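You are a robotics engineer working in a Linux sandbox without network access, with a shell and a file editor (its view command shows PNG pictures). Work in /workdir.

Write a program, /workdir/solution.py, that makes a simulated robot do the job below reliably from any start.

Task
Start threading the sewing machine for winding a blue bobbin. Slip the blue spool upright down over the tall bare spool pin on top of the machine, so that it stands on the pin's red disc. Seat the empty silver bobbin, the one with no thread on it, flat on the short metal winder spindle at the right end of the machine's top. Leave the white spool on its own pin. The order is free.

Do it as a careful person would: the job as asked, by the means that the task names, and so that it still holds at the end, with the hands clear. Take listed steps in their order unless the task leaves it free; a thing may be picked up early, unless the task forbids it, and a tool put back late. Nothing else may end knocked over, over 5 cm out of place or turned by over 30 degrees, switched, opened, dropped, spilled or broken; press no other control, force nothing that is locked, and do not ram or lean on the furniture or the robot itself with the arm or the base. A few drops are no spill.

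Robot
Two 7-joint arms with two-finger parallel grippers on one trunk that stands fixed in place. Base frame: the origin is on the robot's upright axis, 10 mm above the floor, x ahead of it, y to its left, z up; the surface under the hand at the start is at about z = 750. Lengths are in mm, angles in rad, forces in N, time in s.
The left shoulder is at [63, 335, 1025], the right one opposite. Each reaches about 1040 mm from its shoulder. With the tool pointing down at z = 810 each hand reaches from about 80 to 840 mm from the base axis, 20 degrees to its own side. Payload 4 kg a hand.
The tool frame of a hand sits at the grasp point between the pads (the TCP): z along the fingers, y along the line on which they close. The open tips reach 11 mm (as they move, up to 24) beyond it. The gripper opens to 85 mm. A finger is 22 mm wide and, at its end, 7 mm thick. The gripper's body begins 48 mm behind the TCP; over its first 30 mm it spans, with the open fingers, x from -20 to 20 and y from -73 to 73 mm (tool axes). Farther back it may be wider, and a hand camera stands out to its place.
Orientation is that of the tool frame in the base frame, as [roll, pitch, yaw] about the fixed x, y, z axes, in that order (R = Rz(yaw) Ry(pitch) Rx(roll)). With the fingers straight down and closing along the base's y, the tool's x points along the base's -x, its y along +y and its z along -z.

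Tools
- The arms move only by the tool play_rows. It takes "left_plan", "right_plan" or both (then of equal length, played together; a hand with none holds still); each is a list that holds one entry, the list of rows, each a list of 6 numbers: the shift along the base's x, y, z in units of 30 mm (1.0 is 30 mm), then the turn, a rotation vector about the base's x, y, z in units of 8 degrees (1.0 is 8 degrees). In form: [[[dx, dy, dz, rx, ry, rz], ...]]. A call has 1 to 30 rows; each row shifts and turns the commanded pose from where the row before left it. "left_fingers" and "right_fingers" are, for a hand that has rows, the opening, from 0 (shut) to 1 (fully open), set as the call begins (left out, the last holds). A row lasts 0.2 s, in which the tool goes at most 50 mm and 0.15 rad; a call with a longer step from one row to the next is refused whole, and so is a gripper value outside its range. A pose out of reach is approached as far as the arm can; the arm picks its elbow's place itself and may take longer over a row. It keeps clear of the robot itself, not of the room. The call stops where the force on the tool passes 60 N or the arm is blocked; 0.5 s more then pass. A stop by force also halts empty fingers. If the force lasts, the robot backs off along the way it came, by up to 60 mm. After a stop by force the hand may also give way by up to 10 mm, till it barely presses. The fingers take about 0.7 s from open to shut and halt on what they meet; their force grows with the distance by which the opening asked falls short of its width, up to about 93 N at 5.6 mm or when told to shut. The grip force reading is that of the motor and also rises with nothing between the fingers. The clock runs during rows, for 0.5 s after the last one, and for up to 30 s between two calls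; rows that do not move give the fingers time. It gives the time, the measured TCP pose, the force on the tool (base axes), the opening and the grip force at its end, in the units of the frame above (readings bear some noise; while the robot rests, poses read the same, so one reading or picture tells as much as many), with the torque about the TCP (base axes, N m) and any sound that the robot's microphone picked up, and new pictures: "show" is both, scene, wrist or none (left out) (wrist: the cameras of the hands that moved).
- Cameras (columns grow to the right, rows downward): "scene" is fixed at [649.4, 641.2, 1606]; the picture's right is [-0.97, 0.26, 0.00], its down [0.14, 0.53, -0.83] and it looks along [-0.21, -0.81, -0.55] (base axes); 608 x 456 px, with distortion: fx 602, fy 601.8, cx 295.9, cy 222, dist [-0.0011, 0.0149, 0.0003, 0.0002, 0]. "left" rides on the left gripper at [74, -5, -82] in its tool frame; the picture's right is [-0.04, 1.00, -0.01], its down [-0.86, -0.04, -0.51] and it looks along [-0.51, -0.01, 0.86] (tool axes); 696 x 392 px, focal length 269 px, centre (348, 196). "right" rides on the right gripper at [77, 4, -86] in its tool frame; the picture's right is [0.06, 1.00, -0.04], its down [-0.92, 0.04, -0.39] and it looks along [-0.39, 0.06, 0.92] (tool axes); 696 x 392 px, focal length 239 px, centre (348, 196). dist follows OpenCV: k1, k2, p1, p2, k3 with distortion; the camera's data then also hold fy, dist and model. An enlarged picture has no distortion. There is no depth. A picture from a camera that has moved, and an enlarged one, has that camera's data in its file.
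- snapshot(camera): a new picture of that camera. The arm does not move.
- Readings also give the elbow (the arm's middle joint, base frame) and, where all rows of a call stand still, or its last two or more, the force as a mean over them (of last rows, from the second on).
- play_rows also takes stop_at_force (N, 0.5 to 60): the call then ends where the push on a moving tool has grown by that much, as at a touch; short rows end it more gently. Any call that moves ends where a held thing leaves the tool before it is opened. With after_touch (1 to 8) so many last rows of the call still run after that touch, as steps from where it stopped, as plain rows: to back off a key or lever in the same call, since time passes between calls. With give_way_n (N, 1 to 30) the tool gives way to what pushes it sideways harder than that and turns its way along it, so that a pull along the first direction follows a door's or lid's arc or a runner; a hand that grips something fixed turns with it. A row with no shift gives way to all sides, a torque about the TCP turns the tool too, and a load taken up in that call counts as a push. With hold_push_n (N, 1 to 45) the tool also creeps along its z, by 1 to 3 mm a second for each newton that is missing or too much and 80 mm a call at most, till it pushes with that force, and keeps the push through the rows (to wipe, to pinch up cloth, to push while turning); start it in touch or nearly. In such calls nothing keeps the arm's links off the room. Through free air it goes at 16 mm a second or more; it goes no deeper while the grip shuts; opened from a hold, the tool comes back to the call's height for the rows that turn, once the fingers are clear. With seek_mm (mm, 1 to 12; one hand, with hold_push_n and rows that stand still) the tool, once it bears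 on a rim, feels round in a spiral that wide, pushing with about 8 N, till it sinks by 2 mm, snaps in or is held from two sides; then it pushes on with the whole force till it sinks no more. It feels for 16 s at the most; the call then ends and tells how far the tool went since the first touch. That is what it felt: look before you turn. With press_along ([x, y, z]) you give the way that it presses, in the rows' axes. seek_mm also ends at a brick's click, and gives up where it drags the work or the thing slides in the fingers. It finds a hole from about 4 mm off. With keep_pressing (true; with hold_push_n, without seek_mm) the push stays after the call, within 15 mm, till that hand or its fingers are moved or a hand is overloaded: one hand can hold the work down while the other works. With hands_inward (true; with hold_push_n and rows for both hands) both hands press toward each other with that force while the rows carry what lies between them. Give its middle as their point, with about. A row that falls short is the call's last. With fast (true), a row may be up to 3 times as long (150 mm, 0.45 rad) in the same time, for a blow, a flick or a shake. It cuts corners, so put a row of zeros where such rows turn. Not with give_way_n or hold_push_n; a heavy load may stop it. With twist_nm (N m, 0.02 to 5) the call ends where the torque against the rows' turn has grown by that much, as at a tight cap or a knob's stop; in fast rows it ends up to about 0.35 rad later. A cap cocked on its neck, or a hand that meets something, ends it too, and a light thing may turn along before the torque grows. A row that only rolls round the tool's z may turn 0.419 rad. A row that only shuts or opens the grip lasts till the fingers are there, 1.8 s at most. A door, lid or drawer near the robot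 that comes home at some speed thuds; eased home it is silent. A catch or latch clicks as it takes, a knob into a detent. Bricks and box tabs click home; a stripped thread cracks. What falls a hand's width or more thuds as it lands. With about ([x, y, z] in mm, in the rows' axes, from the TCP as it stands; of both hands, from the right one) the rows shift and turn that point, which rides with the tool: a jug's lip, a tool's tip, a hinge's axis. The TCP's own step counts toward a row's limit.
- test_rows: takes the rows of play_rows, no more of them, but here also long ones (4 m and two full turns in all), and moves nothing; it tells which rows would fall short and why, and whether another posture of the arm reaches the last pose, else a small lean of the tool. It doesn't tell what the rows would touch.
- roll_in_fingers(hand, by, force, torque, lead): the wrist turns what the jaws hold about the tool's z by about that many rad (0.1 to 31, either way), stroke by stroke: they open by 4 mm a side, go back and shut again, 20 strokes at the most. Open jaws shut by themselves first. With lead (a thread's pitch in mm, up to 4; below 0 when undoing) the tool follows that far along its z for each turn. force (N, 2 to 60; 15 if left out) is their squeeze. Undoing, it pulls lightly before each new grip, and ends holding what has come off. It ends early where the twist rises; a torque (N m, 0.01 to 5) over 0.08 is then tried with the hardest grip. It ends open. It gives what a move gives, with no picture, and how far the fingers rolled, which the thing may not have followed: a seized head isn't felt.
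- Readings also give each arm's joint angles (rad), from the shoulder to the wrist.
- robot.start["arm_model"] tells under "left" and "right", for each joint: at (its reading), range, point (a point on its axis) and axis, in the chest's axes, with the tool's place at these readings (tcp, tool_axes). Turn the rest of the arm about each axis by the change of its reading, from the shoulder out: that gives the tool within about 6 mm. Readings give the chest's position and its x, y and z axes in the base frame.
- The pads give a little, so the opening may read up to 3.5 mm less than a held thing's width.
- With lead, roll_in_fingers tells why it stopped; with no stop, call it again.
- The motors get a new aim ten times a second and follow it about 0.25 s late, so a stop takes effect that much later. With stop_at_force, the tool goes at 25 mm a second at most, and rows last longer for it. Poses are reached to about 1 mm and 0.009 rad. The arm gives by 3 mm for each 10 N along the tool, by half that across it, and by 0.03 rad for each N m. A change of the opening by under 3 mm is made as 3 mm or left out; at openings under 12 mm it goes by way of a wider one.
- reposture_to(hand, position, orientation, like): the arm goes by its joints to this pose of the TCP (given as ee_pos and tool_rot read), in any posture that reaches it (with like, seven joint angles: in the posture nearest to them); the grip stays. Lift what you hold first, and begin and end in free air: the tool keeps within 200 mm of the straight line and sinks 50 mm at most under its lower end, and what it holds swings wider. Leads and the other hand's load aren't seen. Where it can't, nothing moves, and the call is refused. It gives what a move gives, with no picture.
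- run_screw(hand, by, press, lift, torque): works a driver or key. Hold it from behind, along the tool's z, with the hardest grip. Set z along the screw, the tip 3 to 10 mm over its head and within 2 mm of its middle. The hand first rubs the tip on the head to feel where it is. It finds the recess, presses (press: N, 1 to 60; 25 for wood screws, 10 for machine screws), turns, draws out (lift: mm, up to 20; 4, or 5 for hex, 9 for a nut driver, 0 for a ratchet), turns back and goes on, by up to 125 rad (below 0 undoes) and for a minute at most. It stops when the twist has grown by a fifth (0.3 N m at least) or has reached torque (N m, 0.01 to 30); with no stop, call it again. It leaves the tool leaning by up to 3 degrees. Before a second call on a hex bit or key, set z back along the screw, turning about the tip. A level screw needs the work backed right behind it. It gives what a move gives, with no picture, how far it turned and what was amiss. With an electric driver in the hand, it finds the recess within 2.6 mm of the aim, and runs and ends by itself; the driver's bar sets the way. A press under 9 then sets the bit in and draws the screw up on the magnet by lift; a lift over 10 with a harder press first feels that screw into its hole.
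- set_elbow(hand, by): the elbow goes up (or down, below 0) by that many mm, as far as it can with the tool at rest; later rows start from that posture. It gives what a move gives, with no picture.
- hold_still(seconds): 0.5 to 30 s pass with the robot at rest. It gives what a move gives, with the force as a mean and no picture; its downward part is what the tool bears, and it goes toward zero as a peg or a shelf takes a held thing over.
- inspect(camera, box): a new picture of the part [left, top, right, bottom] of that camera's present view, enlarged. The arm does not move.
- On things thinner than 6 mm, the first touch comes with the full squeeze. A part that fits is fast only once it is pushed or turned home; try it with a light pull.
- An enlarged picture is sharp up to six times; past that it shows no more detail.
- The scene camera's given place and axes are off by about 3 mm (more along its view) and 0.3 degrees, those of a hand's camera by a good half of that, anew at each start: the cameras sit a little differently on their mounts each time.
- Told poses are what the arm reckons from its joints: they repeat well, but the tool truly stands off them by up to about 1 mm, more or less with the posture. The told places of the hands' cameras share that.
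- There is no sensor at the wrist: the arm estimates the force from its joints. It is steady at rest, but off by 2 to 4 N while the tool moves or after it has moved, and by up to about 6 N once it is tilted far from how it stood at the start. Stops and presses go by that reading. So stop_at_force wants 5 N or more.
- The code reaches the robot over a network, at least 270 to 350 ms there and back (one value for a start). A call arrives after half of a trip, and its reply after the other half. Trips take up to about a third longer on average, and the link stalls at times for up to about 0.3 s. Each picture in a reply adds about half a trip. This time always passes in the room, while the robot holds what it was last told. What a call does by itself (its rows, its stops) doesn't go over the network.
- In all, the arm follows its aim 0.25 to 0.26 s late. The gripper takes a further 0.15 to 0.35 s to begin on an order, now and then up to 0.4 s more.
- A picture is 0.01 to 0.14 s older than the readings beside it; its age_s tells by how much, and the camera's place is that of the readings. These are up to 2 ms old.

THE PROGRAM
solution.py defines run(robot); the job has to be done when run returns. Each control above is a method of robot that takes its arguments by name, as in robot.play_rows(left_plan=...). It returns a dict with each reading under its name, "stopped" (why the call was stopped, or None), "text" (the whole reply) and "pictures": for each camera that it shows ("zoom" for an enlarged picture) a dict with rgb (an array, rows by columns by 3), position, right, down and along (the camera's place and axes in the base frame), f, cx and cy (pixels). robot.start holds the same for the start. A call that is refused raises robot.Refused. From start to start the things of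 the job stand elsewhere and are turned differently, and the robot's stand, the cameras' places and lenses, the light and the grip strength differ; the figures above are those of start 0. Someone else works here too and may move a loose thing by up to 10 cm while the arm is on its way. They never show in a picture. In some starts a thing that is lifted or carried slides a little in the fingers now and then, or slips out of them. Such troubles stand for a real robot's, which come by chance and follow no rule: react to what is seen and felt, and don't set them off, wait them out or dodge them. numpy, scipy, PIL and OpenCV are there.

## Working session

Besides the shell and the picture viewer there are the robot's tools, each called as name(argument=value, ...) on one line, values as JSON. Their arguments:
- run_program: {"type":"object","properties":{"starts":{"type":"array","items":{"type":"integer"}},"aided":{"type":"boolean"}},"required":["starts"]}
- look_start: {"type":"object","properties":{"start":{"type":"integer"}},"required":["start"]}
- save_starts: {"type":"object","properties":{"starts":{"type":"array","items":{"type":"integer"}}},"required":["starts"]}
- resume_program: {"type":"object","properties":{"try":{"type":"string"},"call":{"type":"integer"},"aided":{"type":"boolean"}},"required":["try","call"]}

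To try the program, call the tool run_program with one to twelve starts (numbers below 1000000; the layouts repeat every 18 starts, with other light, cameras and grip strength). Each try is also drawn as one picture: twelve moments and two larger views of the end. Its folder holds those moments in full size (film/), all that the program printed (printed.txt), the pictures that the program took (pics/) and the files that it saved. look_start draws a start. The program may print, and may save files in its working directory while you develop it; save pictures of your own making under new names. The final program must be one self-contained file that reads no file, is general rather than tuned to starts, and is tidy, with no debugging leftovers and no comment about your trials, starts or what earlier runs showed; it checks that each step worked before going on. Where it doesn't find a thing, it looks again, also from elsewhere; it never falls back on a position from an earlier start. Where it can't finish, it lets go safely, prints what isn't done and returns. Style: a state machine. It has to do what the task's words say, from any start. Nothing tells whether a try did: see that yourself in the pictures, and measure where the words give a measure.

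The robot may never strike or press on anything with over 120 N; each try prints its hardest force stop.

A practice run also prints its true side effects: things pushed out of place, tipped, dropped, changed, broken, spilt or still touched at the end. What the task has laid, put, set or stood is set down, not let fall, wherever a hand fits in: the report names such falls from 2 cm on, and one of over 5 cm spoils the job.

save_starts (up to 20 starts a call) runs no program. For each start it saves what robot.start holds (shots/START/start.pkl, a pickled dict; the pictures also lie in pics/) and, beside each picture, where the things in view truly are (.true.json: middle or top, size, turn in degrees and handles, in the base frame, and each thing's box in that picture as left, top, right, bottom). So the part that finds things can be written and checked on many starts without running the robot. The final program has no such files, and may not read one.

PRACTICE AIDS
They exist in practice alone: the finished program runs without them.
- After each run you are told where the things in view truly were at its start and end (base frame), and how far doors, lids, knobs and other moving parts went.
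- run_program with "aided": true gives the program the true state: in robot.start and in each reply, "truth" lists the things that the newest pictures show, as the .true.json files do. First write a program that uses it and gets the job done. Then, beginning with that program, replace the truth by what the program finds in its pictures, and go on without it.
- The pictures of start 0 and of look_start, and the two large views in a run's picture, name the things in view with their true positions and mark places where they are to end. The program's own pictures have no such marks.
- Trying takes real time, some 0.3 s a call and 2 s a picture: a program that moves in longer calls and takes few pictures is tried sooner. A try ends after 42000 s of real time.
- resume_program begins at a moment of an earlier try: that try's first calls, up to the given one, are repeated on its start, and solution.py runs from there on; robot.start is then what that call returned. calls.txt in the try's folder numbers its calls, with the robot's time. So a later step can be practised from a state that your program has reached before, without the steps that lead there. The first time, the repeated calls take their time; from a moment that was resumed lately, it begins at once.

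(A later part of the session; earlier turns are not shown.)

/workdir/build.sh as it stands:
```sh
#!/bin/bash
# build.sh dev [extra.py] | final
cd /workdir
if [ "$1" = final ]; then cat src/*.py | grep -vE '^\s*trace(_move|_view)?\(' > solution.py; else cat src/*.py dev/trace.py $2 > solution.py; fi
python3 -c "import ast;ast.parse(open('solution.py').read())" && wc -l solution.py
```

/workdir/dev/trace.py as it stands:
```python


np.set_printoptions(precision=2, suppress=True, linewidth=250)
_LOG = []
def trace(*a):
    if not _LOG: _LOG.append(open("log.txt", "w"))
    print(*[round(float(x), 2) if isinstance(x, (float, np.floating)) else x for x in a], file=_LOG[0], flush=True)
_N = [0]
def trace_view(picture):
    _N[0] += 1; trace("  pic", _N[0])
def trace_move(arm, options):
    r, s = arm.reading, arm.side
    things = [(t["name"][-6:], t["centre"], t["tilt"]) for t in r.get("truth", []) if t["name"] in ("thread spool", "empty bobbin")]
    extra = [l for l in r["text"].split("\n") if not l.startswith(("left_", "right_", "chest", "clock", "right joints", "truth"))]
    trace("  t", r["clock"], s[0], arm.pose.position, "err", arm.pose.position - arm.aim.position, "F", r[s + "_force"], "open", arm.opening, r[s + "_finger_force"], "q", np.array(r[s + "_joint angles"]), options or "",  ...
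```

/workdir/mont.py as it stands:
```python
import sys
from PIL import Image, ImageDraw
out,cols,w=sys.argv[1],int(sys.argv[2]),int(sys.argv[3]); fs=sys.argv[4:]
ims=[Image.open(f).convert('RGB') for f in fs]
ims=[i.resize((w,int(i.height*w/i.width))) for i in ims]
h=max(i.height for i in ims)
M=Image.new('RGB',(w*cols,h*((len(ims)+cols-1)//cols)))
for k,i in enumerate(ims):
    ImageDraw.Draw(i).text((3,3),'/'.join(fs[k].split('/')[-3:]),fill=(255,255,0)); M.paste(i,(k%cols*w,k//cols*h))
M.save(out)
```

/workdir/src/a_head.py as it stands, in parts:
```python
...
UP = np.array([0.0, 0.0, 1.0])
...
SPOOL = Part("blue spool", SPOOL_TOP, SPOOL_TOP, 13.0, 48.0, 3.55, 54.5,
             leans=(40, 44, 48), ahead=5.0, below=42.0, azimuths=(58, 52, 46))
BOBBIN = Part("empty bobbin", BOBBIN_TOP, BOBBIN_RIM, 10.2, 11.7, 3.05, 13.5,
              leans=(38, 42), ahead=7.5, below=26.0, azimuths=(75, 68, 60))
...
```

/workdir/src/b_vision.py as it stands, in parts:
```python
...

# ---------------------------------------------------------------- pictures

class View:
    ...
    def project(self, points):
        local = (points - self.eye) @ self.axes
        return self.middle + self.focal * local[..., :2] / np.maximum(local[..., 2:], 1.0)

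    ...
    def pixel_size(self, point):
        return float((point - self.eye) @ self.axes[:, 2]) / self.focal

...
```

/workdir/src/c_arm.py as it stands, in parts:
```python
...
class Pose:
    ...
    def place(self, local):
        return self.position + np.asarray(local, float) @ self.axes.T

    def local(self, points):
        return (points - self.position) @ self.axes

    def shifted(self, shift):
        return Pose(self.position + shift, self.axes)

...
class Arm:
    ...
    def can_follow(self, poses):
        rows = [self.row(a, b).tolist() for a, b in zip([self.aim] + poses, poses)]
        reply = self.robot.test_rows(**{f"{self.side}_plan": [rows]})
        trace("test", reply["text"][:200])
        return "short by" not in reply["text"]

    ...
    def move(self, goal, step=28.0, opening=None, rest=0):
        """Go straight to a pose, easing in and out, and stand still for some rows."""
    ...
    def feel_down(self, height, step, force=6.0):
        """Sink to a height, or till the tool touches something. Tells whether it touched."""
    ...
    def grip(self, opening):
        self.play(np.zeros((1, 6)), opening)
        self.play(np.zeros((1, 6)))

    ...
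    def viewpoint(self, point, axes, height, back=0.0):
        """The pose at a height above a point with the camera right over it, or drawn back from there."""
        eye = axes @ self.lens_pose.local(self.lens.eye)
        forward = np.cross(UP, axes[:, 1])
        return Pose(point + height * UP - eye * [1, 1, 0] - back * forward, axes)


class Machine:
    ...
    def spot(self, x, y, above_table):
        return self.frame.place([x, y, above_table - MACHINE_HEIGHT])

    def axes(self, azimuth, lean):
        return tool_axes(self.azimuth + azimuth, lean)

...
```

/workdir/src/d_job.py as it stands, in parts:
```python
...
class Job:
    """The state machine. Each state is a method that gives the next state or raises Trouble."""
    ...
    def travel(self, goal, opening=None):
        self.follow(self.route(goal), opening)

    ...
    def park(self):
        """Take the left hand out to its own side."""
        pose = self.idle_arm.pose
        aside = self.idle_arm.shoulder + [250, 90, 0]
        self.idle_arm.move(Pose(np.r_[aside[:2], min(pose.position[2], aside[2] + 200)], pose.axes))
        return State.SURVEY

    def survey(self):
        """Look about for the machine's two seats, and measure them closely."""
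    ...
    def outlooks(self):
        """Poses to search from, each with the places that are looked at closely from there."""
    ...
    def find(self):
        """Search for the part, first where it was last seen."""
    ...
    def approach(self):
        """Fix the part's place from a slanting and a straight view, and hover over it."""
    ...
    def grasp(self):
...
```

View /tmp/m.png

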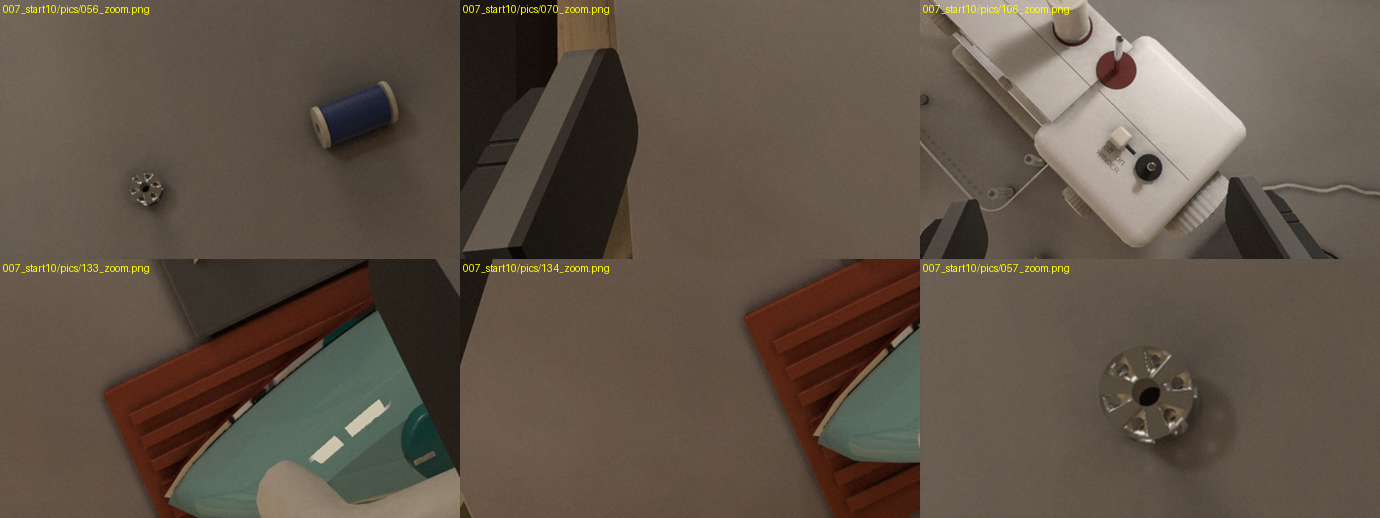

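```bash
cd /workdir
cat > dev/e4.py <<'EOF'

def run(robot):
    job = Job(robot); job.park(); job.survey()
    m, arm = job.machine, job.arm
    print("table", m.table)
    for az in (90,):
        for lean in (40, 50, 55, 60, 65, 70, 20, 0, -20, -30, -35, -40, -45):
            pose = Pose(m.spot(-300, -140, 75), m.axes(az, lean))
            try:
                if lean == 40: job.travel(pose, 28)
                elif arm.can_follow([pose, pose.shifted(-55 * UP)]): arm.move(pose, rest=3)
                else: print(az, lean, "no"); continue
                t = arm.feel_down(m.table + 10, 1.5)
                print(az, lean, t, round(arm.pose.position[2] - m.table, 1), np.round(arm.reading["right_joint angles"], 2), arm.reading["right_moment"])
                if lean in (55, -35): robot.snapshot(camera="scene"); robot.snapshot(camera="left")
                arm.move(pose)
            except Trouble as e: print(az, lean, e)
    p = Pose(m.spot(-300, -140, 130), m.axes(90, 10)); arm.move(p)
    for sgn in (1, -1):
        print([(a, arm.can_follow([Pose(p.position, m.axes(90 + sgn * b, 10)) for b in range(30, a + 1, 30)])) for a in range(30, 361, 30)])
    print(robot.start["arm_model"]["right"]["range"])
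EOF
./build.sh dev dev/e4.py
```

```text
1010 solution.py
```

run_program(starts=[15], aided=true)

```text
start 15: the program ran to its end; ended at 210 s after 110 calls; force stops 0; side effects: none; picture: runs/008_start15/film.png
truly, at the start (base frame, mm): thread spool middle [467.0, -59.0, 792.0], turned -88.0 degrees; right spool pin top [718.0, 32.0, 1060.0], turned -88.0 degrees; empty bobbin middle [505.0, -98.0, 774.0], turned 4.0 degrees; bobbin winder top [686.0, -35.0, 1062.0], turned -88.0 degrees; thread tension dial middle [649.0, 164.0, 1031.0], turned to -0.0 degrees (shut -90.0, open 90.0); take-up lever middle [671.0, 218.0, 1054.0], slid to 0.0 (shut -1.0, open 51.0); speed slider middle [652.0, 101.0, 1003.0], slid to 20.0 (shut 0.0, open 40.0); bobbin winder spindle middle [686.0, -35.0, 1063.0], turned to 0.0 degrees (shut 0.0, open 360.0); thread spool middle [717.0, 78.0, 1084.0], turned -88.0 degrees; bobbin winder switch middle [686.0, -7.0, 1066.0], slid to 0.0 (shut 0.0, open 10.0); spool thread middle [720.0, 107.0, 1063.0]; stitch pattern dial middle [629.0, -18.0, 953.0], turned to -60.0 degrees (shut -60.0, open 60.0); handwheel middle [702.0, -86.0, 1003.0], turned to 0.0 degrees (shut 0.0, open 360.0)
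truly, at the end (base frame, mm): thread spool middle [466.0, 9.0, 792.0], turned -88.0 degrees; right spool pin top [718.0, 32.0, 1060.0], turned -88.0 degrees; empty bobbin middle [505.0, -98.0, 774.0], turned 4.0 degrees; bobbin winder top [686.0, -35.0, 1062.0], turned -88.0 degrees; stitch length dial middle [629.0, -18.0, 889.0], turned to -50.0 degrees (shut -100.0, open 100.0); stitch pattern dial middle [629.0, -18.0, 953.0], turned to -60.0 degrees (shut -60.0, open 60.0); sewing machine power switch middle [671.0, -79.0, 853.0], slid to 10.0 (shut 0.0, open 10.0); handwheel middle [702.0, -86.0, 1003.0], turned to 0.0 degrees (shut 0.0, open 360.0); bobbin winder spindle middle [686.0, -35.0, 1063.0], turned to 0.0 degrees (shut 0.0, open 360.0); bobbin winder switch middle [686.0, -7.0, 1066.0], slid to 0.0 (shut 0.0, open 10.0); wool pressing mat middle [652.0, -329.0, 774.0], turned -88.0 degrees; sewing machine middle [697.0, 106.0, 941.0], turned -88.0 degrees; calico square middle [664.0, -338.0, 781.0], its own corners [[540.0, -217.0, 780.0], [534.0, -426.0, 780.0], [751.0, -440.0, 783.0], [761.0, -237.0, 780.0]], 100% lying open; thread spool middle [717.0, 78.0, 1084.0], turned -88.0 degrees; spool thread middle [720.0, 107.0, 1063.0]; bobbin door middle [646.0, 224.0, 830.0], turned to -0.0 degrees (shut 0.0, open 95.0)
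truly, parts that move: thread tension dial turns from -90 (shut) to 90 (open) degrees: -0 at the start, -0 to -0 on the way, -0 at the end; take-up lever slides from -1 (shut) to 51 (open) mm: 0 at the start, 0 to 0 on the way, 0 at the end; speed slider slides from 0 (shut) to 40 (open) mm: 20 at the start, 20 to 20 on the way, 20 at the end; bobbin winder spindle turns from 0 (shut) to 360 (open) degrees: 0 at the start, 0 to 0 on the way, 0 at the end; bobbin winder switch slides from 0 (shut) to 10 (open) mm: 0 at the start, 0 to 0 on the way, 0 at the end; stitch pattern dial turns from -60 (shut) to 60 (open) degrees: -60 at the start, -60 to -60 on the way, -60 at the end; handwheel turns from 0 (shut) to 360 (open) degrees: 0 at the start, 0 to 0 on the way, 0 at the end; stitch length dial turns from -100 (shut) to 100 (open) degrees: -50 at the start, -50 to -50 on the way, -50 at the end
table 763.4404330731024
90 40 True 28.4 [-0.52  0.97 -0.83  2.1  -0.18  0.27  1.76] [0.19, -0.11, -0.33]
90 50 True 26.6 [-0.67  1.16 -0.92  2.09 -0.14  0.29  1.86] [-0.02, -0.18, -0.19]
90 55 True 25.4 [-0.74  1.26 -0.96  2.07 -0.1   0.3   1.9 ] [0.29, -0.13, -0.1]
90 60 True 24.1 [-0.8   1.36 -0.99  2.05 -0.07  0.35  1.93] [0.31, -0.25, -0.42]
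90 65 True 22.5 [-0.85  1.46 -1.01  2.02 -0.03  0.39  1.96] [0.43, -0.02, -0.26]
90 70 True 23.5 [-0.89  1.56 -1.03  2.   -0.    0.43  1.98] [0.44, -0.2, -0.34]
90 20 True 29.9 [-0.11  0.71 -0.55  2.05  0.02  0.36  1.28] [-0.22, -0.07, -0.11]
90 0 True 28.0 [ 0.36  0.65 -0.24  1.92  0.26  0.6   0.83] [0.16, 0.26, 0.18]
90 -20 True 30.8 [ 0.64  0.76 -0.12  1.72  0.42  0.95  0.56] [0.21, 0.22, -0.08]
90 -30 True 30.8 [ 0.74  0.85 -0.08  1.6   0.47  1.13  0.49] [0.14, 0.19, 0.1]
90 -35 True 30.5 [ 0.78  0.9  -0.06  1.54  0.49  1.22  0.47] [0.35, 0.17, -0.34]
90 -40 True 30.0 [ 0.82  0.95 -0.05  1.49  0.5   1.3   0.45] [0.34, -0.01, -0.09]
90 -45 True 29.5 [ 0.86  1.   -0.03  1.42  0.52  1.39  0.44] [0.35, 0.02, -0.05]
[(30, True), (60, True), (90, True), (120, True), (150, True), (180, True), (210, False), (240, False), (270, False), (300, False), (330, False), (360, False)]
[(30, True), (60, True), (90, True), (120, True), (150, True), (180, True), (210, True), (240, True), (270, True), (300, True), (330, False), (360, False)]
[[-3.05433, 3.05433], [-2.19911, 2.19911], [-3.05433, 3.05433], [0.03491, 2.53073], [-3.05433, 3.05433], [-2.04204, 2.04204], [-3.05433, 3.05433]]
```

```bash
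cd /workdir
cat > dev/e5.py <<'EOF'

import pickle
def run(robot):
    job = Job(robot); job.park(); job.survey()
    m, arm = job.machine, job.arm
    n = [0]
    def save(name, point, half):
        twin = arm.lens_pose.place(arm.pose.local(point))
        pixel, spread = arm.lens.project(twin), half / arm.lens.pixel_size(twin)
        box = np.clip([pixel - spread, pixel + spread], 0, arm.lens.size).round().astype(int)
        rep = robot.inspect(camera="right", box=box.ravel().tolist()); n[0] += 1
        pic = rep.pop("pictures")["zoom"]
        pickle.dump((pic, rep, None), open(f"x{n[0]:02d}_{name}.pkl", "wb"))
    rng = np.random.default_rng(int(abs(m.table) * 1000))
    for part, name in ((SPOOL, "thread spool"), (BOBBIN, "empty bobbin")):
        job.part, job.top, job.landings = part, None, []
        for k in range(4):
            try: job.find(); job.approach(); job.grasp(); break
            except Trouble as e: print(e)
        az = rng.uniform(20, 140)
        p = m.spot(-270, -75, 70) if part is SPOOL else m.spot(-320, -190, 70)
        arm.move(arm.aim.shifted(70 * UP))
        arm.move(Pose(p, m.axes(az, 0))); arm.move(Pose(p, m.axes(az, -44)))
        arm.feel_down(m.table + 15, 2); arm.grip(50); job.held = None; arm.move(arm.aim.shifted(80 * UP))
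        arm.move(Pose(arm.aim.position, m.axes(90, 20)))
        tag = name[-5:].strip()
        def where(): return [np.array(t["centre"]) for t in arm.reading["truth"] if t["name"] == name and t["centre"][2] < 900][0]
        for (pose, places), _ in zip(job.outlooks(), range(2)):
            job.travel(pose, 85)
            c = where()
            save(tag + "tile", c + [rng.uniform(-40, 40), rng.uniform(-40, 40), 0], 74); save(tag + "far", c, 36)
        print(name, az + m.azimuth, [t for t in arm.reading["truth"] if t["name"] == name][0])
        for off in ((0, 0, 0), (-60, 0, 0), (0, -70, 0)):
            job.travel(arm.viewpoint(c + off, m.axes(90, 35), 110), 85)
            save(tag + "near", c, 36)
EOF
./build.sh dev dev/e5.py
```

```text
1024 solution.py
```

run_program(starts=[1,2,3,4], aided=true)

```text
start 1: the program crashed; ended at 75 s after 42 calls; force stops 0; side effects: none; picture: runs/009_start1/film.png
truly, at the start (base frame, mm): thread spool middle [455.0, 48.0, 781.0], turned -86.0 degrees; right spool pin top [702.0, 151.0, 1049.0], turned -86.0 degrees; empty bobbin middle [384.0, 18.0, 763.0], turned 9.0 degrees; bobbin winder top [673.0, 82.0, 1051.0], turned -86.0 degrees; spool thread middle [655.0, 195.0, 1034.0]; thread tension dial middle [627.0, 279.0, 1020.0], turned to -0.0 degrees (shut -90.0, open 90.0); bobbin winder switch middle [671.0, 110.0, 1056.0], slid to 0.0 (shut 0.0, open 10.0); speed slider middle [633.0, 217.0, 992.0], slid to 20.0 (shut 0.0, open 40.0); bobbin winder spindle middle [673.0, 82.0, 1053.0], turned to 0.0 degrees (shut 0.0, open 360.0); thread spool middle [699.0, 196.0, 1073.0], turned -86.0 degrees; take-up lever middle [646.0, 335.0, 1043.0], slid to 0.0 (shut -1.0, open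 51.0); stitch pattern dial middle [615.0, 97.0, 942.0], turned to -60.0 degrees (shut -60.0, open 60.0)
truly, at the end (base frame, mm): thread spool middle [430.0, 36.0, 770.0], turned -63.0 degrees; right spool pin top [702.0, 151.0, 1049.0], turned -86.0 degrees; empty bobbin middle [384.0, 18.0, 763.0], turned 9.0 degrees; bobbin winder top [673.0, 82.0, 1051.0], turned -86.0 degrees; stitch length dial middle [615.0, 97.0, 878.0], turned to -50.0 degrees (shut -100.0, open 100.0); stitch pattern dial middle [615.0, 97.0, 942.0], turned to -60.0 degrees (shut -60.0, open 60.0); sewing machine middle [678.0, 224.0, 930.0], turned -86.0 degrees; speed slider middle [633.0, 217.0, 992.0], slid to 20.0 (shut 0.0, open 40.0); handwheel middle [691.0, 33.0, 992.0], turned to 0.0 degrees (shut 0.0, open 360.0); bobbin winder spindle middle [673.0, 82.0, 1053.0], turned to 0.0 degrees (shut 0.0, open 360.0); bobbin winder switch middle [671.0, 110.0, 1056.0], slid to 0.0 (shut 0.0, open 10.0); spool thread middle [655.0, 195.0, 1034.0]; bobbin door middle [621.0, 340.0, 819.0], turned to -0.0 degrees (shut 0.0, open 95.0); thread tension dial middle [627.0, 279.0, 1020.0], turned to -0.0 degrees (shut -90.0, open 90.0); wool pressing mat middle [653.0, -213.0, 763.0], turned -86.0 degrees; acrylic extension table middle [597.0, 367.0, 800.0], turned -86.0 degrees
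truly, parts that move: thread tension dial turns from -90 (shut) to 90 (open) degrees: -0 at the start, -0 to -0 on the way, -0 at the end; bobbin winder switch slides from 0 (shut) to 10 (open) mm: 0 at the start, 0 to 0 on the way, 0 at the end; speed slider slides from 0 (shut) to 40 (open) mm: 20 at the start, 20 to 20 on the way, 20 at the end; bobbin winder spindle turns from 0 (shut) to 360 (open) degrees: 0 at the start, 0 to 0 on the way, 0 at the end; take-up lever slides from -1 (shut) to 51 (open) mm: 0 at the start, 0 to 0 on the way, 0 at the end; stitch pattern dial turns from -60 (shut) to 60 (open) degrees: -60 at the start, -60 to -60 on the way, -60 at the end; start-stop button slides from 0 (shut) to 2 (open) mm: -0 at the start, -0 to -0 on the way, -0 at the end; handwheel turns from 0 (shut) to 360 (open) degrees: 0 at the start, 0 to 0 on the way, 0 at the end
Traceback (most recent call last):
  File "solution.py", line 1013, in run
    arm.feel_down(m.table + 15, 2); arm.grip(50); job.held = None; arm.move(arm.aim.shifted(80 * UP))
                                                                   ~~~~~~~~^^^^^^^^^^^^^^^^^^^^^^^^^^
  File "solution.py", line 437, in move
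    raise Trouble("the arm fell short of its aim")
<run_path>.Trouble: the arm fell short of its aim

start 2: the program crashed; ended at 185 s after 111 calls; force stops 0; side effects: none; picture: runs/009_start2/film.png
truly, at the start (base frame, mm): thread spool middle [425.0, -103.0, 787.0], turned -96.0 degrees; right spool pin top [686.0, -44.0, 1054.0], turned -96.0 degrees; empty bobbin middle [422.0, -310.0, 768.0], turned 60.0 degrees; bobbin winder top [646.0, -106.0, 1057.0], turned -96.0 degrees; take-up lever middle [662.0, 147.0, 1048.0], slid to 0.0 (shut -1.0, open 51.0); thread tension dial middle [633.0, 96.0, 1026.0], turned to -0.0 degrees (shut -90.0, open 90.0); acrylic extension table middle [619.0, 187.0, 805.0], turned -96.0 degrees; spool thread middle [679.0, 104.0, 1039.0]; speed slider middle [629.0, 33.0, 998.0], slid to 20.0 (shut 0.0, open 40.0); needle threader lever middle [677.0, 172.0, 892.0], slid to -0.1 (shut 0.0, open 11.0); bobbin winder spindle middle [646.0, -106.0, 1058.0], turned to 0.0 degrees (shut 0.0, open 360.0); threader barrel middle [673.0, 163.0, 879.0], turned to -0.0 degrees (shut 0.0, open 52.0); bobbin winder switch middle [648.0, -79.0, 1061.0], slid to 0.0 (shut 0.0, open 10.0); tweezers middle [560.0, 471.0, 765.0], turned -57.0 degrees; bobbin door middle [638.0, 156.0, 824.0], turned to -0.0 degrees (shut 0.0, open 95.0)
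truly, at the end (base frame, mm): 
truly, parts that move: take-up lever slides from -1 (shut) to 51 (open) mm: 0 at the start, 0 to 0 on the way, 0 at the end; thread tension dial turns from -90 (shut) to 90 (open) degrees: -0 at the start, -0 to -0 on the way, -0 at the end; speed slider slides from 0 (shut) to 40 (open) mm: 20 at the start, 20 to 20 on the way, 20 at the end; needle threader lever slides from 0 (shut) to 11 (open) mm: -0.1 at the start, -0.1 to -0.1 on the way, -0.1 at the end; bobbin winder spindle turns from 0 (shut) to 360 (open) degrees: 0 at the start, 0 to 0 on the way, 0 at the end; threader barrel turns from 0 (shut) to 52 (open) degrees: -0 at the start, -0 to -0 on the way, -0 at the end; bobbin winder switch slides from 0 (shut) to 10 (open) mm: 0 at the start, 0 to 0 on the way, 0 at the end; bobbin door turns from 0 (shut) to 95 (open) degrees: -0 at the start, -0 to -0 on the way, -0 at the end
thread spool 108.40237117352642 {'name': 'thread spool', 'centre': [414.0, -108.0, 775.0], 'size': [26.0, 26.0, 48.0], 'yaw': -161.0, 'tilt': 90, 'foot_top_z': [758.0, 792.0]}
Traceback (most recent call last):
  File "solution.py", line 1019, in run
    c = where()
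  File "solution.py", line 1016, in where
    def where(): return [np.array(t["centre"]) for t in arm.reading["truth"] if t["name"] == name and t["centre"][2] < 900][0]
                        ~~~~~~~~~~~~~~~~~~~~~~~~~~~~~~~~~~~~~~~~~~~~~~~~~~~~~~~~~~~~~~~~~~~~~~~~~~~~~~~~~~~~~~~~~~~~~~~~~~~^^^
IndexError: list index out of range

start 3: the program crashed; ended at 75 s after 42 calls; force stops 0; side effects: none; picture: runs/009_start3/film.png
truly, at the start (base frame, mm): thread spool middle [495.0, -23.0, 783.0], turned -94.0 degrees; right spool pin top [754.0, 44.0, 1051.0], turned -94.0 degrees; empty bobbin middle [330.0, -97.0, 765.0], turned 179.0 degrees; bobbin winder top [715.0, -20.0, 1053.0], turned -94.0 degrees; thread tension dial middle [697.0, 182.0, 1022.0], turned to -0.0 degrees (shut -90.0, open 90.0); bobbin winder switch middle [717.0, 8.0, 1057.0], slid to 0.0 (shut 0.0, open 10.0); speed slider middle [695.0, 119.0, 994.0], slid to 20.0 (shut 0.0, open 40.0); bobbin winder spindle middle [715.0, -20.0, 1054.0], turned to 0.0 degrees (shut 0.0, open 360.0); thread spool middle [757.0, 90.0, 1075.0], turned -94.0 degrees; take-up lever middle [724.0, 234.0, 1044.0], slid to 0.0 (shut -1.0, open 51.0)
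truly, at the end (base frame, mm): thread spool middle [472.0, -10.0, 771.0], turned 138.0 degrees; right spool pin top [754.0, 44.0, 1051.0], turned -94.0 degrees; empty bobbin middle [330.0, -97.0, 765.0], turned 179.0 degrees; bobbin winder top [715.0, -20.0, 1053.0], turned -94.0 degrees; stitch length dial middle [660.0, 3.0, 880.0], turned to -50.0 degrees (shut -100.0, open 100.0); stitch pattern dial middle [660.0, 3.0, 944.0], turned to -60.0 degrees (shut -60.0, open 60.0); sewing machine power switch middle [696.0, -62.0, 844.0], slid to 10.0 (shut 0.0, open 10.0); sewing machine middle [740.0, 119.0, 932.0], turned -94.0 degrees; speed slider middle [695.0, 119.0, 994.0], slid to 20.0 (shut 0.0, open 40.0); handwheel middle [726.0, -72.0, 994.0], turned to 0.0 degrees (shut 0.0, open 360.0); bobbin winder spindle middle [715.0, -20.0, 1054.0], turned to 0.0 degrees (shut 0.0, open 360.0); bobbin winder switch middle [717.0, 8.0, 1057.0], slid to 0.0 (shut 0.0, open 10.0); bobbin door middle [700.0, 242.0, 821.0], turned to -0.0 degrees (shut 0.0, open 95.0); thread tension dial middle [697.0, 182.0, 1022.0], turned to -0.0 degrees (shut -90.0, open 90.0); wool pressing mat middle [654.0, -309.0, 765.0], turned -94.0 degrees; acrylic extension table middle [680.0, 273.0, 802.0], turned -94.0 degrees
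truly, parts that move: thread tension dial turns from -90 (shut) to 90 (open) degrees: -0 at the start, -0 to -0 on the way, -0 at the end; bobbin winder switch slides from 0 (shut) to 10 (open) mm: 0 at the start, 0 to 0 on the way, 0 at the end; speed slider slides from 0 (shut) to 40 (open) mm: 20 at the start, 20 to 20 on the way, 20 at the end; bobbin winder spindle turns from 0 (shut) to 360 (open) degrees: 0 at the start, 0 to 0 on the way, 0 at the end; take-up lever slides from -1 (shut) to 51 (open) mm: 0 at the start, 0 to 0 on the way, 0 at the end; handwheel turns from 0 (shut) to 360 (open) degrees: 0 at the start, 0 to 0 on the way, 0 at the end; stitch pattern dial turns from -60 (shut) to 60 (open) degrees: -60 at the start, -60 to -60 on the way, -60 at the end; stitch length dial turns from -100 (shut) to 100 (open) degrees: -50 at the start, -50 to -50 on the way, -50 at the end
Traceback (most recent call last):
  File "solution.py", line 1013, in run
    arm.feel_down(m.table + 15, 2); arm.grip(50); job.held = None; arm.move(arm.aim.shifted(80 * UP))
                                                                   ~~~~~~~~^^^^^^^^^^^^^^^^^^^^^^^^^^
  File "solution.py", line 437, in move
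    raise Trouble("the arm fell short of its aim")
<run_path>.Trouble: the arm fell short of its aim

start 4: the program crashed; ended at 68 s after 37 calls; force stops 0; side effects: spool blue is still touched; picture: runs/009_start4/film.png
truly, at the start (base frame, mm): thread spool middle [423.0, -65.0, 786.0], turned -89.0 degrees; right spool pin top [675.0, 24.0, 1054.0], turned -89.0 degrees; empty bobbin middle [414.0, -194.0, 768.0], turned -171.0 degrees; bobbin winder top [643.0, -43.0, 1056.0], turned -89.0 degrees; thread tension dial middle [607.0, 156.0, 1025.0], turned to -0.0 degrees (shut -90.0, open 90.0); take-up lever middle [630.0, 211.0, 1047.0], slid to 0.0 (shut -1.0, open 51.0); bobbin winder switch middle [642.0, -15.0, 1060.0], slid to 0.0 (shut 0.0, open 10.0); thread spool middle [675.0, 70.0, 1078.0], turned -89.0 degrees; speed slider middle [610.0, 94.0, 997.0], slid to 20.0 (shut 0.0, open 40.0); spool thread middle [652.0, 170.0, 1038.0]; bobbin winder spindle middle [643.0, -43.0, 1057.0], turned to 0.0 degrees (shut 0.0, open 360.0); stitch pattern dial middle [585.0, -25.0, 947.0], turned to -60.0 degrees (shut -60.0, open 60.0); handwheel middle [657.0, -94.0, 997.0], turned to 0.0 degrees (shut 0.0, open 360.0)
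truly, at the end (base frame, mm): thread spool middle [393.0, -63.0, 823.0], turned 169.0 degrees; right spool pin top [675.0, 24.0, 1054.0], turned -89.0 degrees; empty bobbin middle [414.0, -194.0, 768.0], turned -171.0 degrees; bobbin winder top [643.0, -43.0, 1056.0], turned -89.0 degrees; stitch length dial middle [585.0, -25.0, 883.0], turned to -50.0 degrees (shut -100.0, open 100.0); stitch pattern dial middle [585.0, -25.0, 947.0], turned to -60.0 degrees (shut -60.0, open 60.0); sewing machine middle [655.0, 98.0, 935.0], turned -89.0 degrees; speed slider middle [610.0, 94.0, 997.0], slid to 20.0 (shut 0.0, open 40.0); bobbin winder spindle middle [643.0, -43.0, 1057.0], turned to -0.0 degrees (shut 0.0, open 360.0); bobbin winder switch middle [642.0, -15.0, 1060.0], slid to 0.0 (shut 0.0, open 10.0); bobbin door middle [605.0, 217.0, 824.0], turned to -0.0 degrees (shut 0.0, open 95.0); thread tension dial middle [607.0, 156.0, 1025.0], turned to -0.0 degrees (shut -90.0, open 90.0); wool pressing mat middle [606.0, -337.0, 768.0], turned -89.0 degrees; acrylic extension table middle [582.0, 246.0, 805.0], turned -89.0 degrees; calico square middle [617.0, -345.0, 776.0], its own corners [[495.0, -223.0, 775.0], [487.0, -433.0, 775.0], [703.0, -449.0, 778.0], [715.0, -243.0, 775.0]], 100% lying open; thread spool middle [674.0, 70.0, 1078.0], turned -89.0 degrees
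truly, parts that move: thread tension dial turns from -90 (shut) to 90 (open) degrees: -0 at the start, -0 to -0 on the way, -0 at the end; take-up lever slides from -1 (shut) to 51 (open) mm: 0 at the start, 0 to 0 on the way, 0 at the end; bobbin winder switch slides from 0 (shut) to 10 (open) mm: 0 at the start, 0 to 0 on the way, 0 at the end; speed slider slides from 0 (shut) to 40 (open) mm: 20 at the start, 20 to 20 on the way, 20 at the end; bobbin winder spindle turns from 0 (shut) to 360 (open) degrees: 0 at the start, 0 to 0 on the way, -0 at the end; stitch pattern dial turns from -60 (shut) to 60 (open) degrees: -60 at the start, -60 to -60 on the way, -60 at the end; handwheel turns from 0 (shut) to 360 (open) degrees: 0 at the start, 0 to 0 on the way, 0 at the end; stitch length dial turns from -100 (shut) to 100 (open) degrees: -50 at the start, -50 to -50 on the way, -50 at the end
Traceback (most recent call last):
  File "solution.py", line 1012, in run
    arm.move(Pose(p, m.axes(az, 0))); arm.move(Pose(p, m.axes(az, -44)))
                                      ~~~~~~~~^^^^^^^^^^^^^^^^^^^^^^^^^^
  File "solution.py", line 433, in move
    raise Trouble(self.reading["stopped"])
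<run_path>.Trouble: stopped in row 9 (right hand): the arm was blocked; the commanded pose is now the measured one
```

```bash
cd /workdir && for s in 1 3 4; do tail -n 7 runs/009_start$s/log.txt | sed "s/\[('.*//" | cut -c1-200; echo; done; tail -n 12 runs/009_start2/log.txt | sed "s/q \[[^]]*\]//; s/(' spool[^)]*)//g" | cut -c1-220; ls runs/009_start4/film; python3 mont.py /tmp/m.png 3 500 $(for s in 1 3 4; do ls runs/009_start$s/film/*.png | sort | sed -n 12p; done)
```

```text
  t 64.2 r [438.6  55.7 827.2] err [-0.01  0.23  0.51] F [-0.9, 0.6, 0.1] open 25.5 45.6 q [ 0.84  0.76  0.09  1.47 -0.08  0.91  0.02]  
  t 66.8 r [437.8  54.8 826.7] err [-0.81 -0.67  0.01] F [-0.5, 1.2, 0.7] open 25.5 45.5 q [ 0.78  1.33 -0.02  0.39 -0.    2.04 -0.05]  
  t 69.1 r [437.7  54.9 817.1] err [0. 0. 0.] F [2.2, -0.2, 1.1] open 25.5 45.4 q [ 0.78  1.34 -0.02  0.41 -0.    2.02 -0.05] {'stop_at_force': 6.0} 
  t 70.5 r [438.4  55.3 817.1] err [-0.21 -0.17  0.  ] F [-0.4, -1.8, 2.8] open 50.0 0.0 q [ 0.78  1.34 -0.02  0.39 -0.01  2.02 -0.05] {'right_fingers': 0.5882352941176471} 
  t 71.6 r [438.4  55.3 817.1] err [-0.21 -0.17  0.  ] F [-0.4, -2.1, 3.1] open 50.0 0.1 q [ 0.78  1.34 -0.02  0.39 -0.01  2.03 -0.05]  
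  t 72.8 r [436.7  53.5 838.6] err [ -1.91  -1.97 -58.5 ] F [-0.1, 0.3, 0.4] open 50.0 0.1 q [ 0.78  1.31 -0.02  0.4  -0.01  2.06 -0.05]  
  t 74.6 r [436.6  53.4 838.3] err [ -2.01  -2.07 -58.8 ] F [0.3, 0.9, 0.6] open 50.0 0.0 q [ 0.78  1.31 -0.02  0.39 -0.01  2.06 -0.05]  

  t 65.1 r [479.1 -13.3 829.7] err [-0.21 -0.28 -0.3 ] F [-0.3, 2.6, -1.2] open 25.7 65.2 q [ 0.68  0.73  0.06  1.52 -0.05  0.89  0.15]  
  t 67.8 r [478.  -13.3 830.7] err [-1.31 -0.28  0.7 ] F [-1.8, 2.4, 1.0] open 25.7 64.8 q [ 0.69  1.3   0.09  0.48 -0.03  2.03  0.11]  
  t 69.2 r [478.2 -13.5 830.7] err [0. 0. 0.] F [-1.8, 2.8, 2.7] open 25.7 63.9 q [ 0.69  1.3   0.09  0.48 -0.02  2.03  0.11] {'stop_at_force': 6.0} 
  t 70.7 r [478.  -13.7 831. ] err [-1.31 -0.68  0.3 ] F [-0.3, 2.1, 2.3] open 50.0 0.1 q [ 0.69  1.3   0.09  0.47 -0.02  2.03  0.11] {'right_fingers': 0.5882352941176471} 
  t 71.7 r [478.  -13.7 830.9] err [-1.31 -0.68  0.2 ] F [-0.5, 1.8, 2.7] open 50.0 0.0 q [ 0.69  1.3   0.09  0.47 -0.02  2.03  0.11]  
  t 72.8 r [477.1 -15.  839.8] err [ -2.21  -1.98 -70.9 ] F [-0.2, 1.1, 0.8] open 50.0 0.1 q [ 0.69  1.29  0.09  0.47 -0.02  2.05  0.11]  
  t 74.6 r [477.5 -14.7 840.3] err [ -1.81  -1.68 -70.4 ] F [-0.3, 1.5, 1.2] open 50.0 0.0 q [ 0.69  1.29  0.09  0.47 -0.02  2.05  0.11]  

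  pic 13
sight 10.5 0.98 1.0 [422.46 -64.93 809.33] 10.4
  t 58.5 r [423.  -70.1 803.6] err [-0.26 -0.43  0.13] F [-2.6, -0.1, -0.5] open 25.6 19.6 q [-0.29  0.89 -0.66  1.99 -0.49  0.45  2.04] {'right_fingers': 0.22262184481727226} 
  t 59.5 r [423.  -70.1 803.6] err [-0.26 -0.43  0.13] F [-2.5, -0.1, -0.4] open 25.6 19.3 q [-0.29  0.89 -0.66  1.99 -0.49  0.45  2.04]  
  t 61.0 r [423.4 -70.3 873.5] err [ 0.14 -0.63  0.03] F [-2.5, -1.6, -1.1] open 25.6 18.8 q [-0.3   0.71 -0.68  1.96 -0.49  0.61  1.93]  
  t 65.5 r [406.  -56.3 830.7] err [ 0.14 -0.67  0.13] F [-0.8, -1.4, -1.2] open 25.6 19.3 q [ 0.9   0.6   0.34  1.84 -0.28  0.75  0.04]  
  t 68.2 r [407.3 -56.3 833. ] err [0. 0. 0.] F [0.2, -0.8, -0.4] open 25.6 19.3 q [ 0.74  1.01  0.3   1.14 -0.28  1.66  0.02]  

  t 155.8 r [ 428.3 -310.7  859.2] err [-0.08  0.43  0.2 ] F [-0.4, -0.5, -1.9] open 18.8 56.2   [, ('bobbin', [421.0, -310.0, 839.0], 0)] 
  t 161.5 r [ 349.  -200.6  829.8] err [ 0.86  0.63 -0.17] F [1.4, 0.8, -0.2] open 18.8 56.3   [, ('bobbin', [346.0, -206.0, 809.0], 38)] 
  t 164.3 r [ 348.4 -200.9  830.1] err [0.26 0.33 0.13] F [-0.2, 0.0, -2.4] open 18.8 55.8   [, ('bobbin', [340.0, -218.0, 820.0], 82)] 
  t 169.9 r [ 348.6 -200.9  787.4] err [0. 0. 0.] F [0.2, 0.1, -1.3] open 18.8 55.8  {'stop_at_force': 6.0} [, ('bobbin', [340.0, -218.0, 777.0], 82)] ["stopped in row 24 (right hand): the force on the tool changed by as
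  t 171.5 r [ 348.6 -200.9  787.4] err [0.46 0.33 0.  ] F [0.2, 0.0, -1.6] open 50.2 0.0  {'right_fingers': 0.5882352941176471}  
  t 172.5 r [ 348.6 -201.   787.4] err [0.46 0.23 0.  ] F [0.2, 0.1, -1.7] open 50.2 0.1    
  t 174.0 r [ 348.2 -200.9  867.6] err [0.06 0.33 0.2 ] F [-0.3, 0.3, -2.4] open 50.2 0.0    
  t 177.6 r [ 348.4 -200.8  867.4] err [0.26 0.43 0.  ] F [0.7, 0.2, 0.4] open 50.2 0.0    
test every row is in reach
  t 180.7 r [ 347.4 -201.1 1100.5] err [-0.74  0.13  0.53] F [1.3, -0.5, 0.4] open 50.2 0.1    
  t 182.0 r [ 366.6 -232.3 1100.5] err [1.01 0.04 0.53] F [1.3, 0.4, 0.5] open 50.2 0.0    
  t 184.8 r [ 366.5 -231.9 1100.3] err [0.91 0.44 0.33] F [1.2, 0.4, 0.6] open 85.1 0.1  {'right_fingers': 1.0}  
00_0s.png
01_13s.png
02_18s.png
03_25s.png
04_32s.png
05_38s.png
06_38s.png
07_46s.png
08_51s.png
09_56s.png
10_66s.png
11_68s.png
```

View /tmp/m.png

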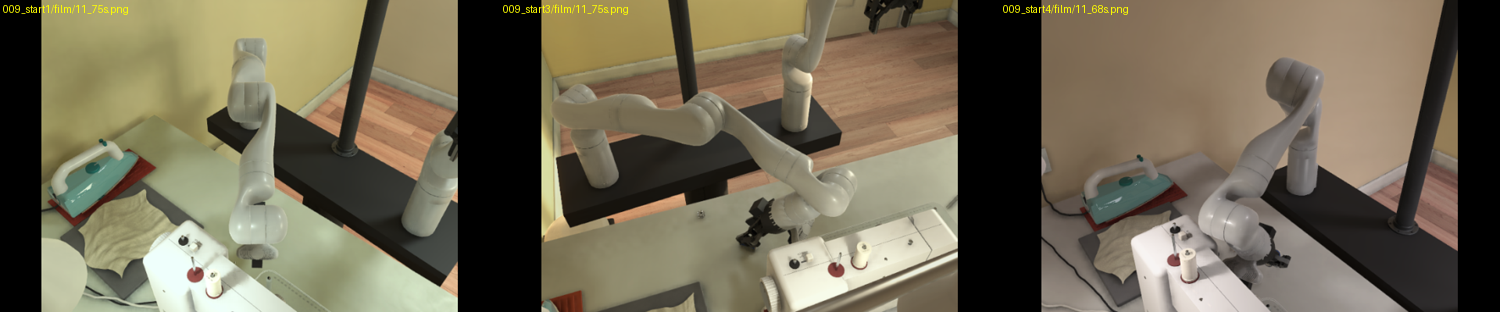

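```bash
cd /workdir
python3 - <<'EOF'
s=open('/workdir/dev/e5.py').read()
s=s.replace("rng.uniform(20, 140)","rng.uniform(100, 170)").replace("m.spot(-270, -75, 70)","m.spot(-260, -90, 70)").replace("            c = where()\n","            arm.reading = robot.snapshot(camera='right'); c = where()\n").replace("            job.travel(pose, 85)\n","            job.travel(arm.viewpoint(p + [rng.uniform(-100, 100), rng.uniform(-100, 20), -70], pose.axes, 340), 85)\n")
open('/workdir/dev/e5.py','w').write(s)
EOF
./build.sh dev dev/e5.py
```

```text
1024 solution.py
```

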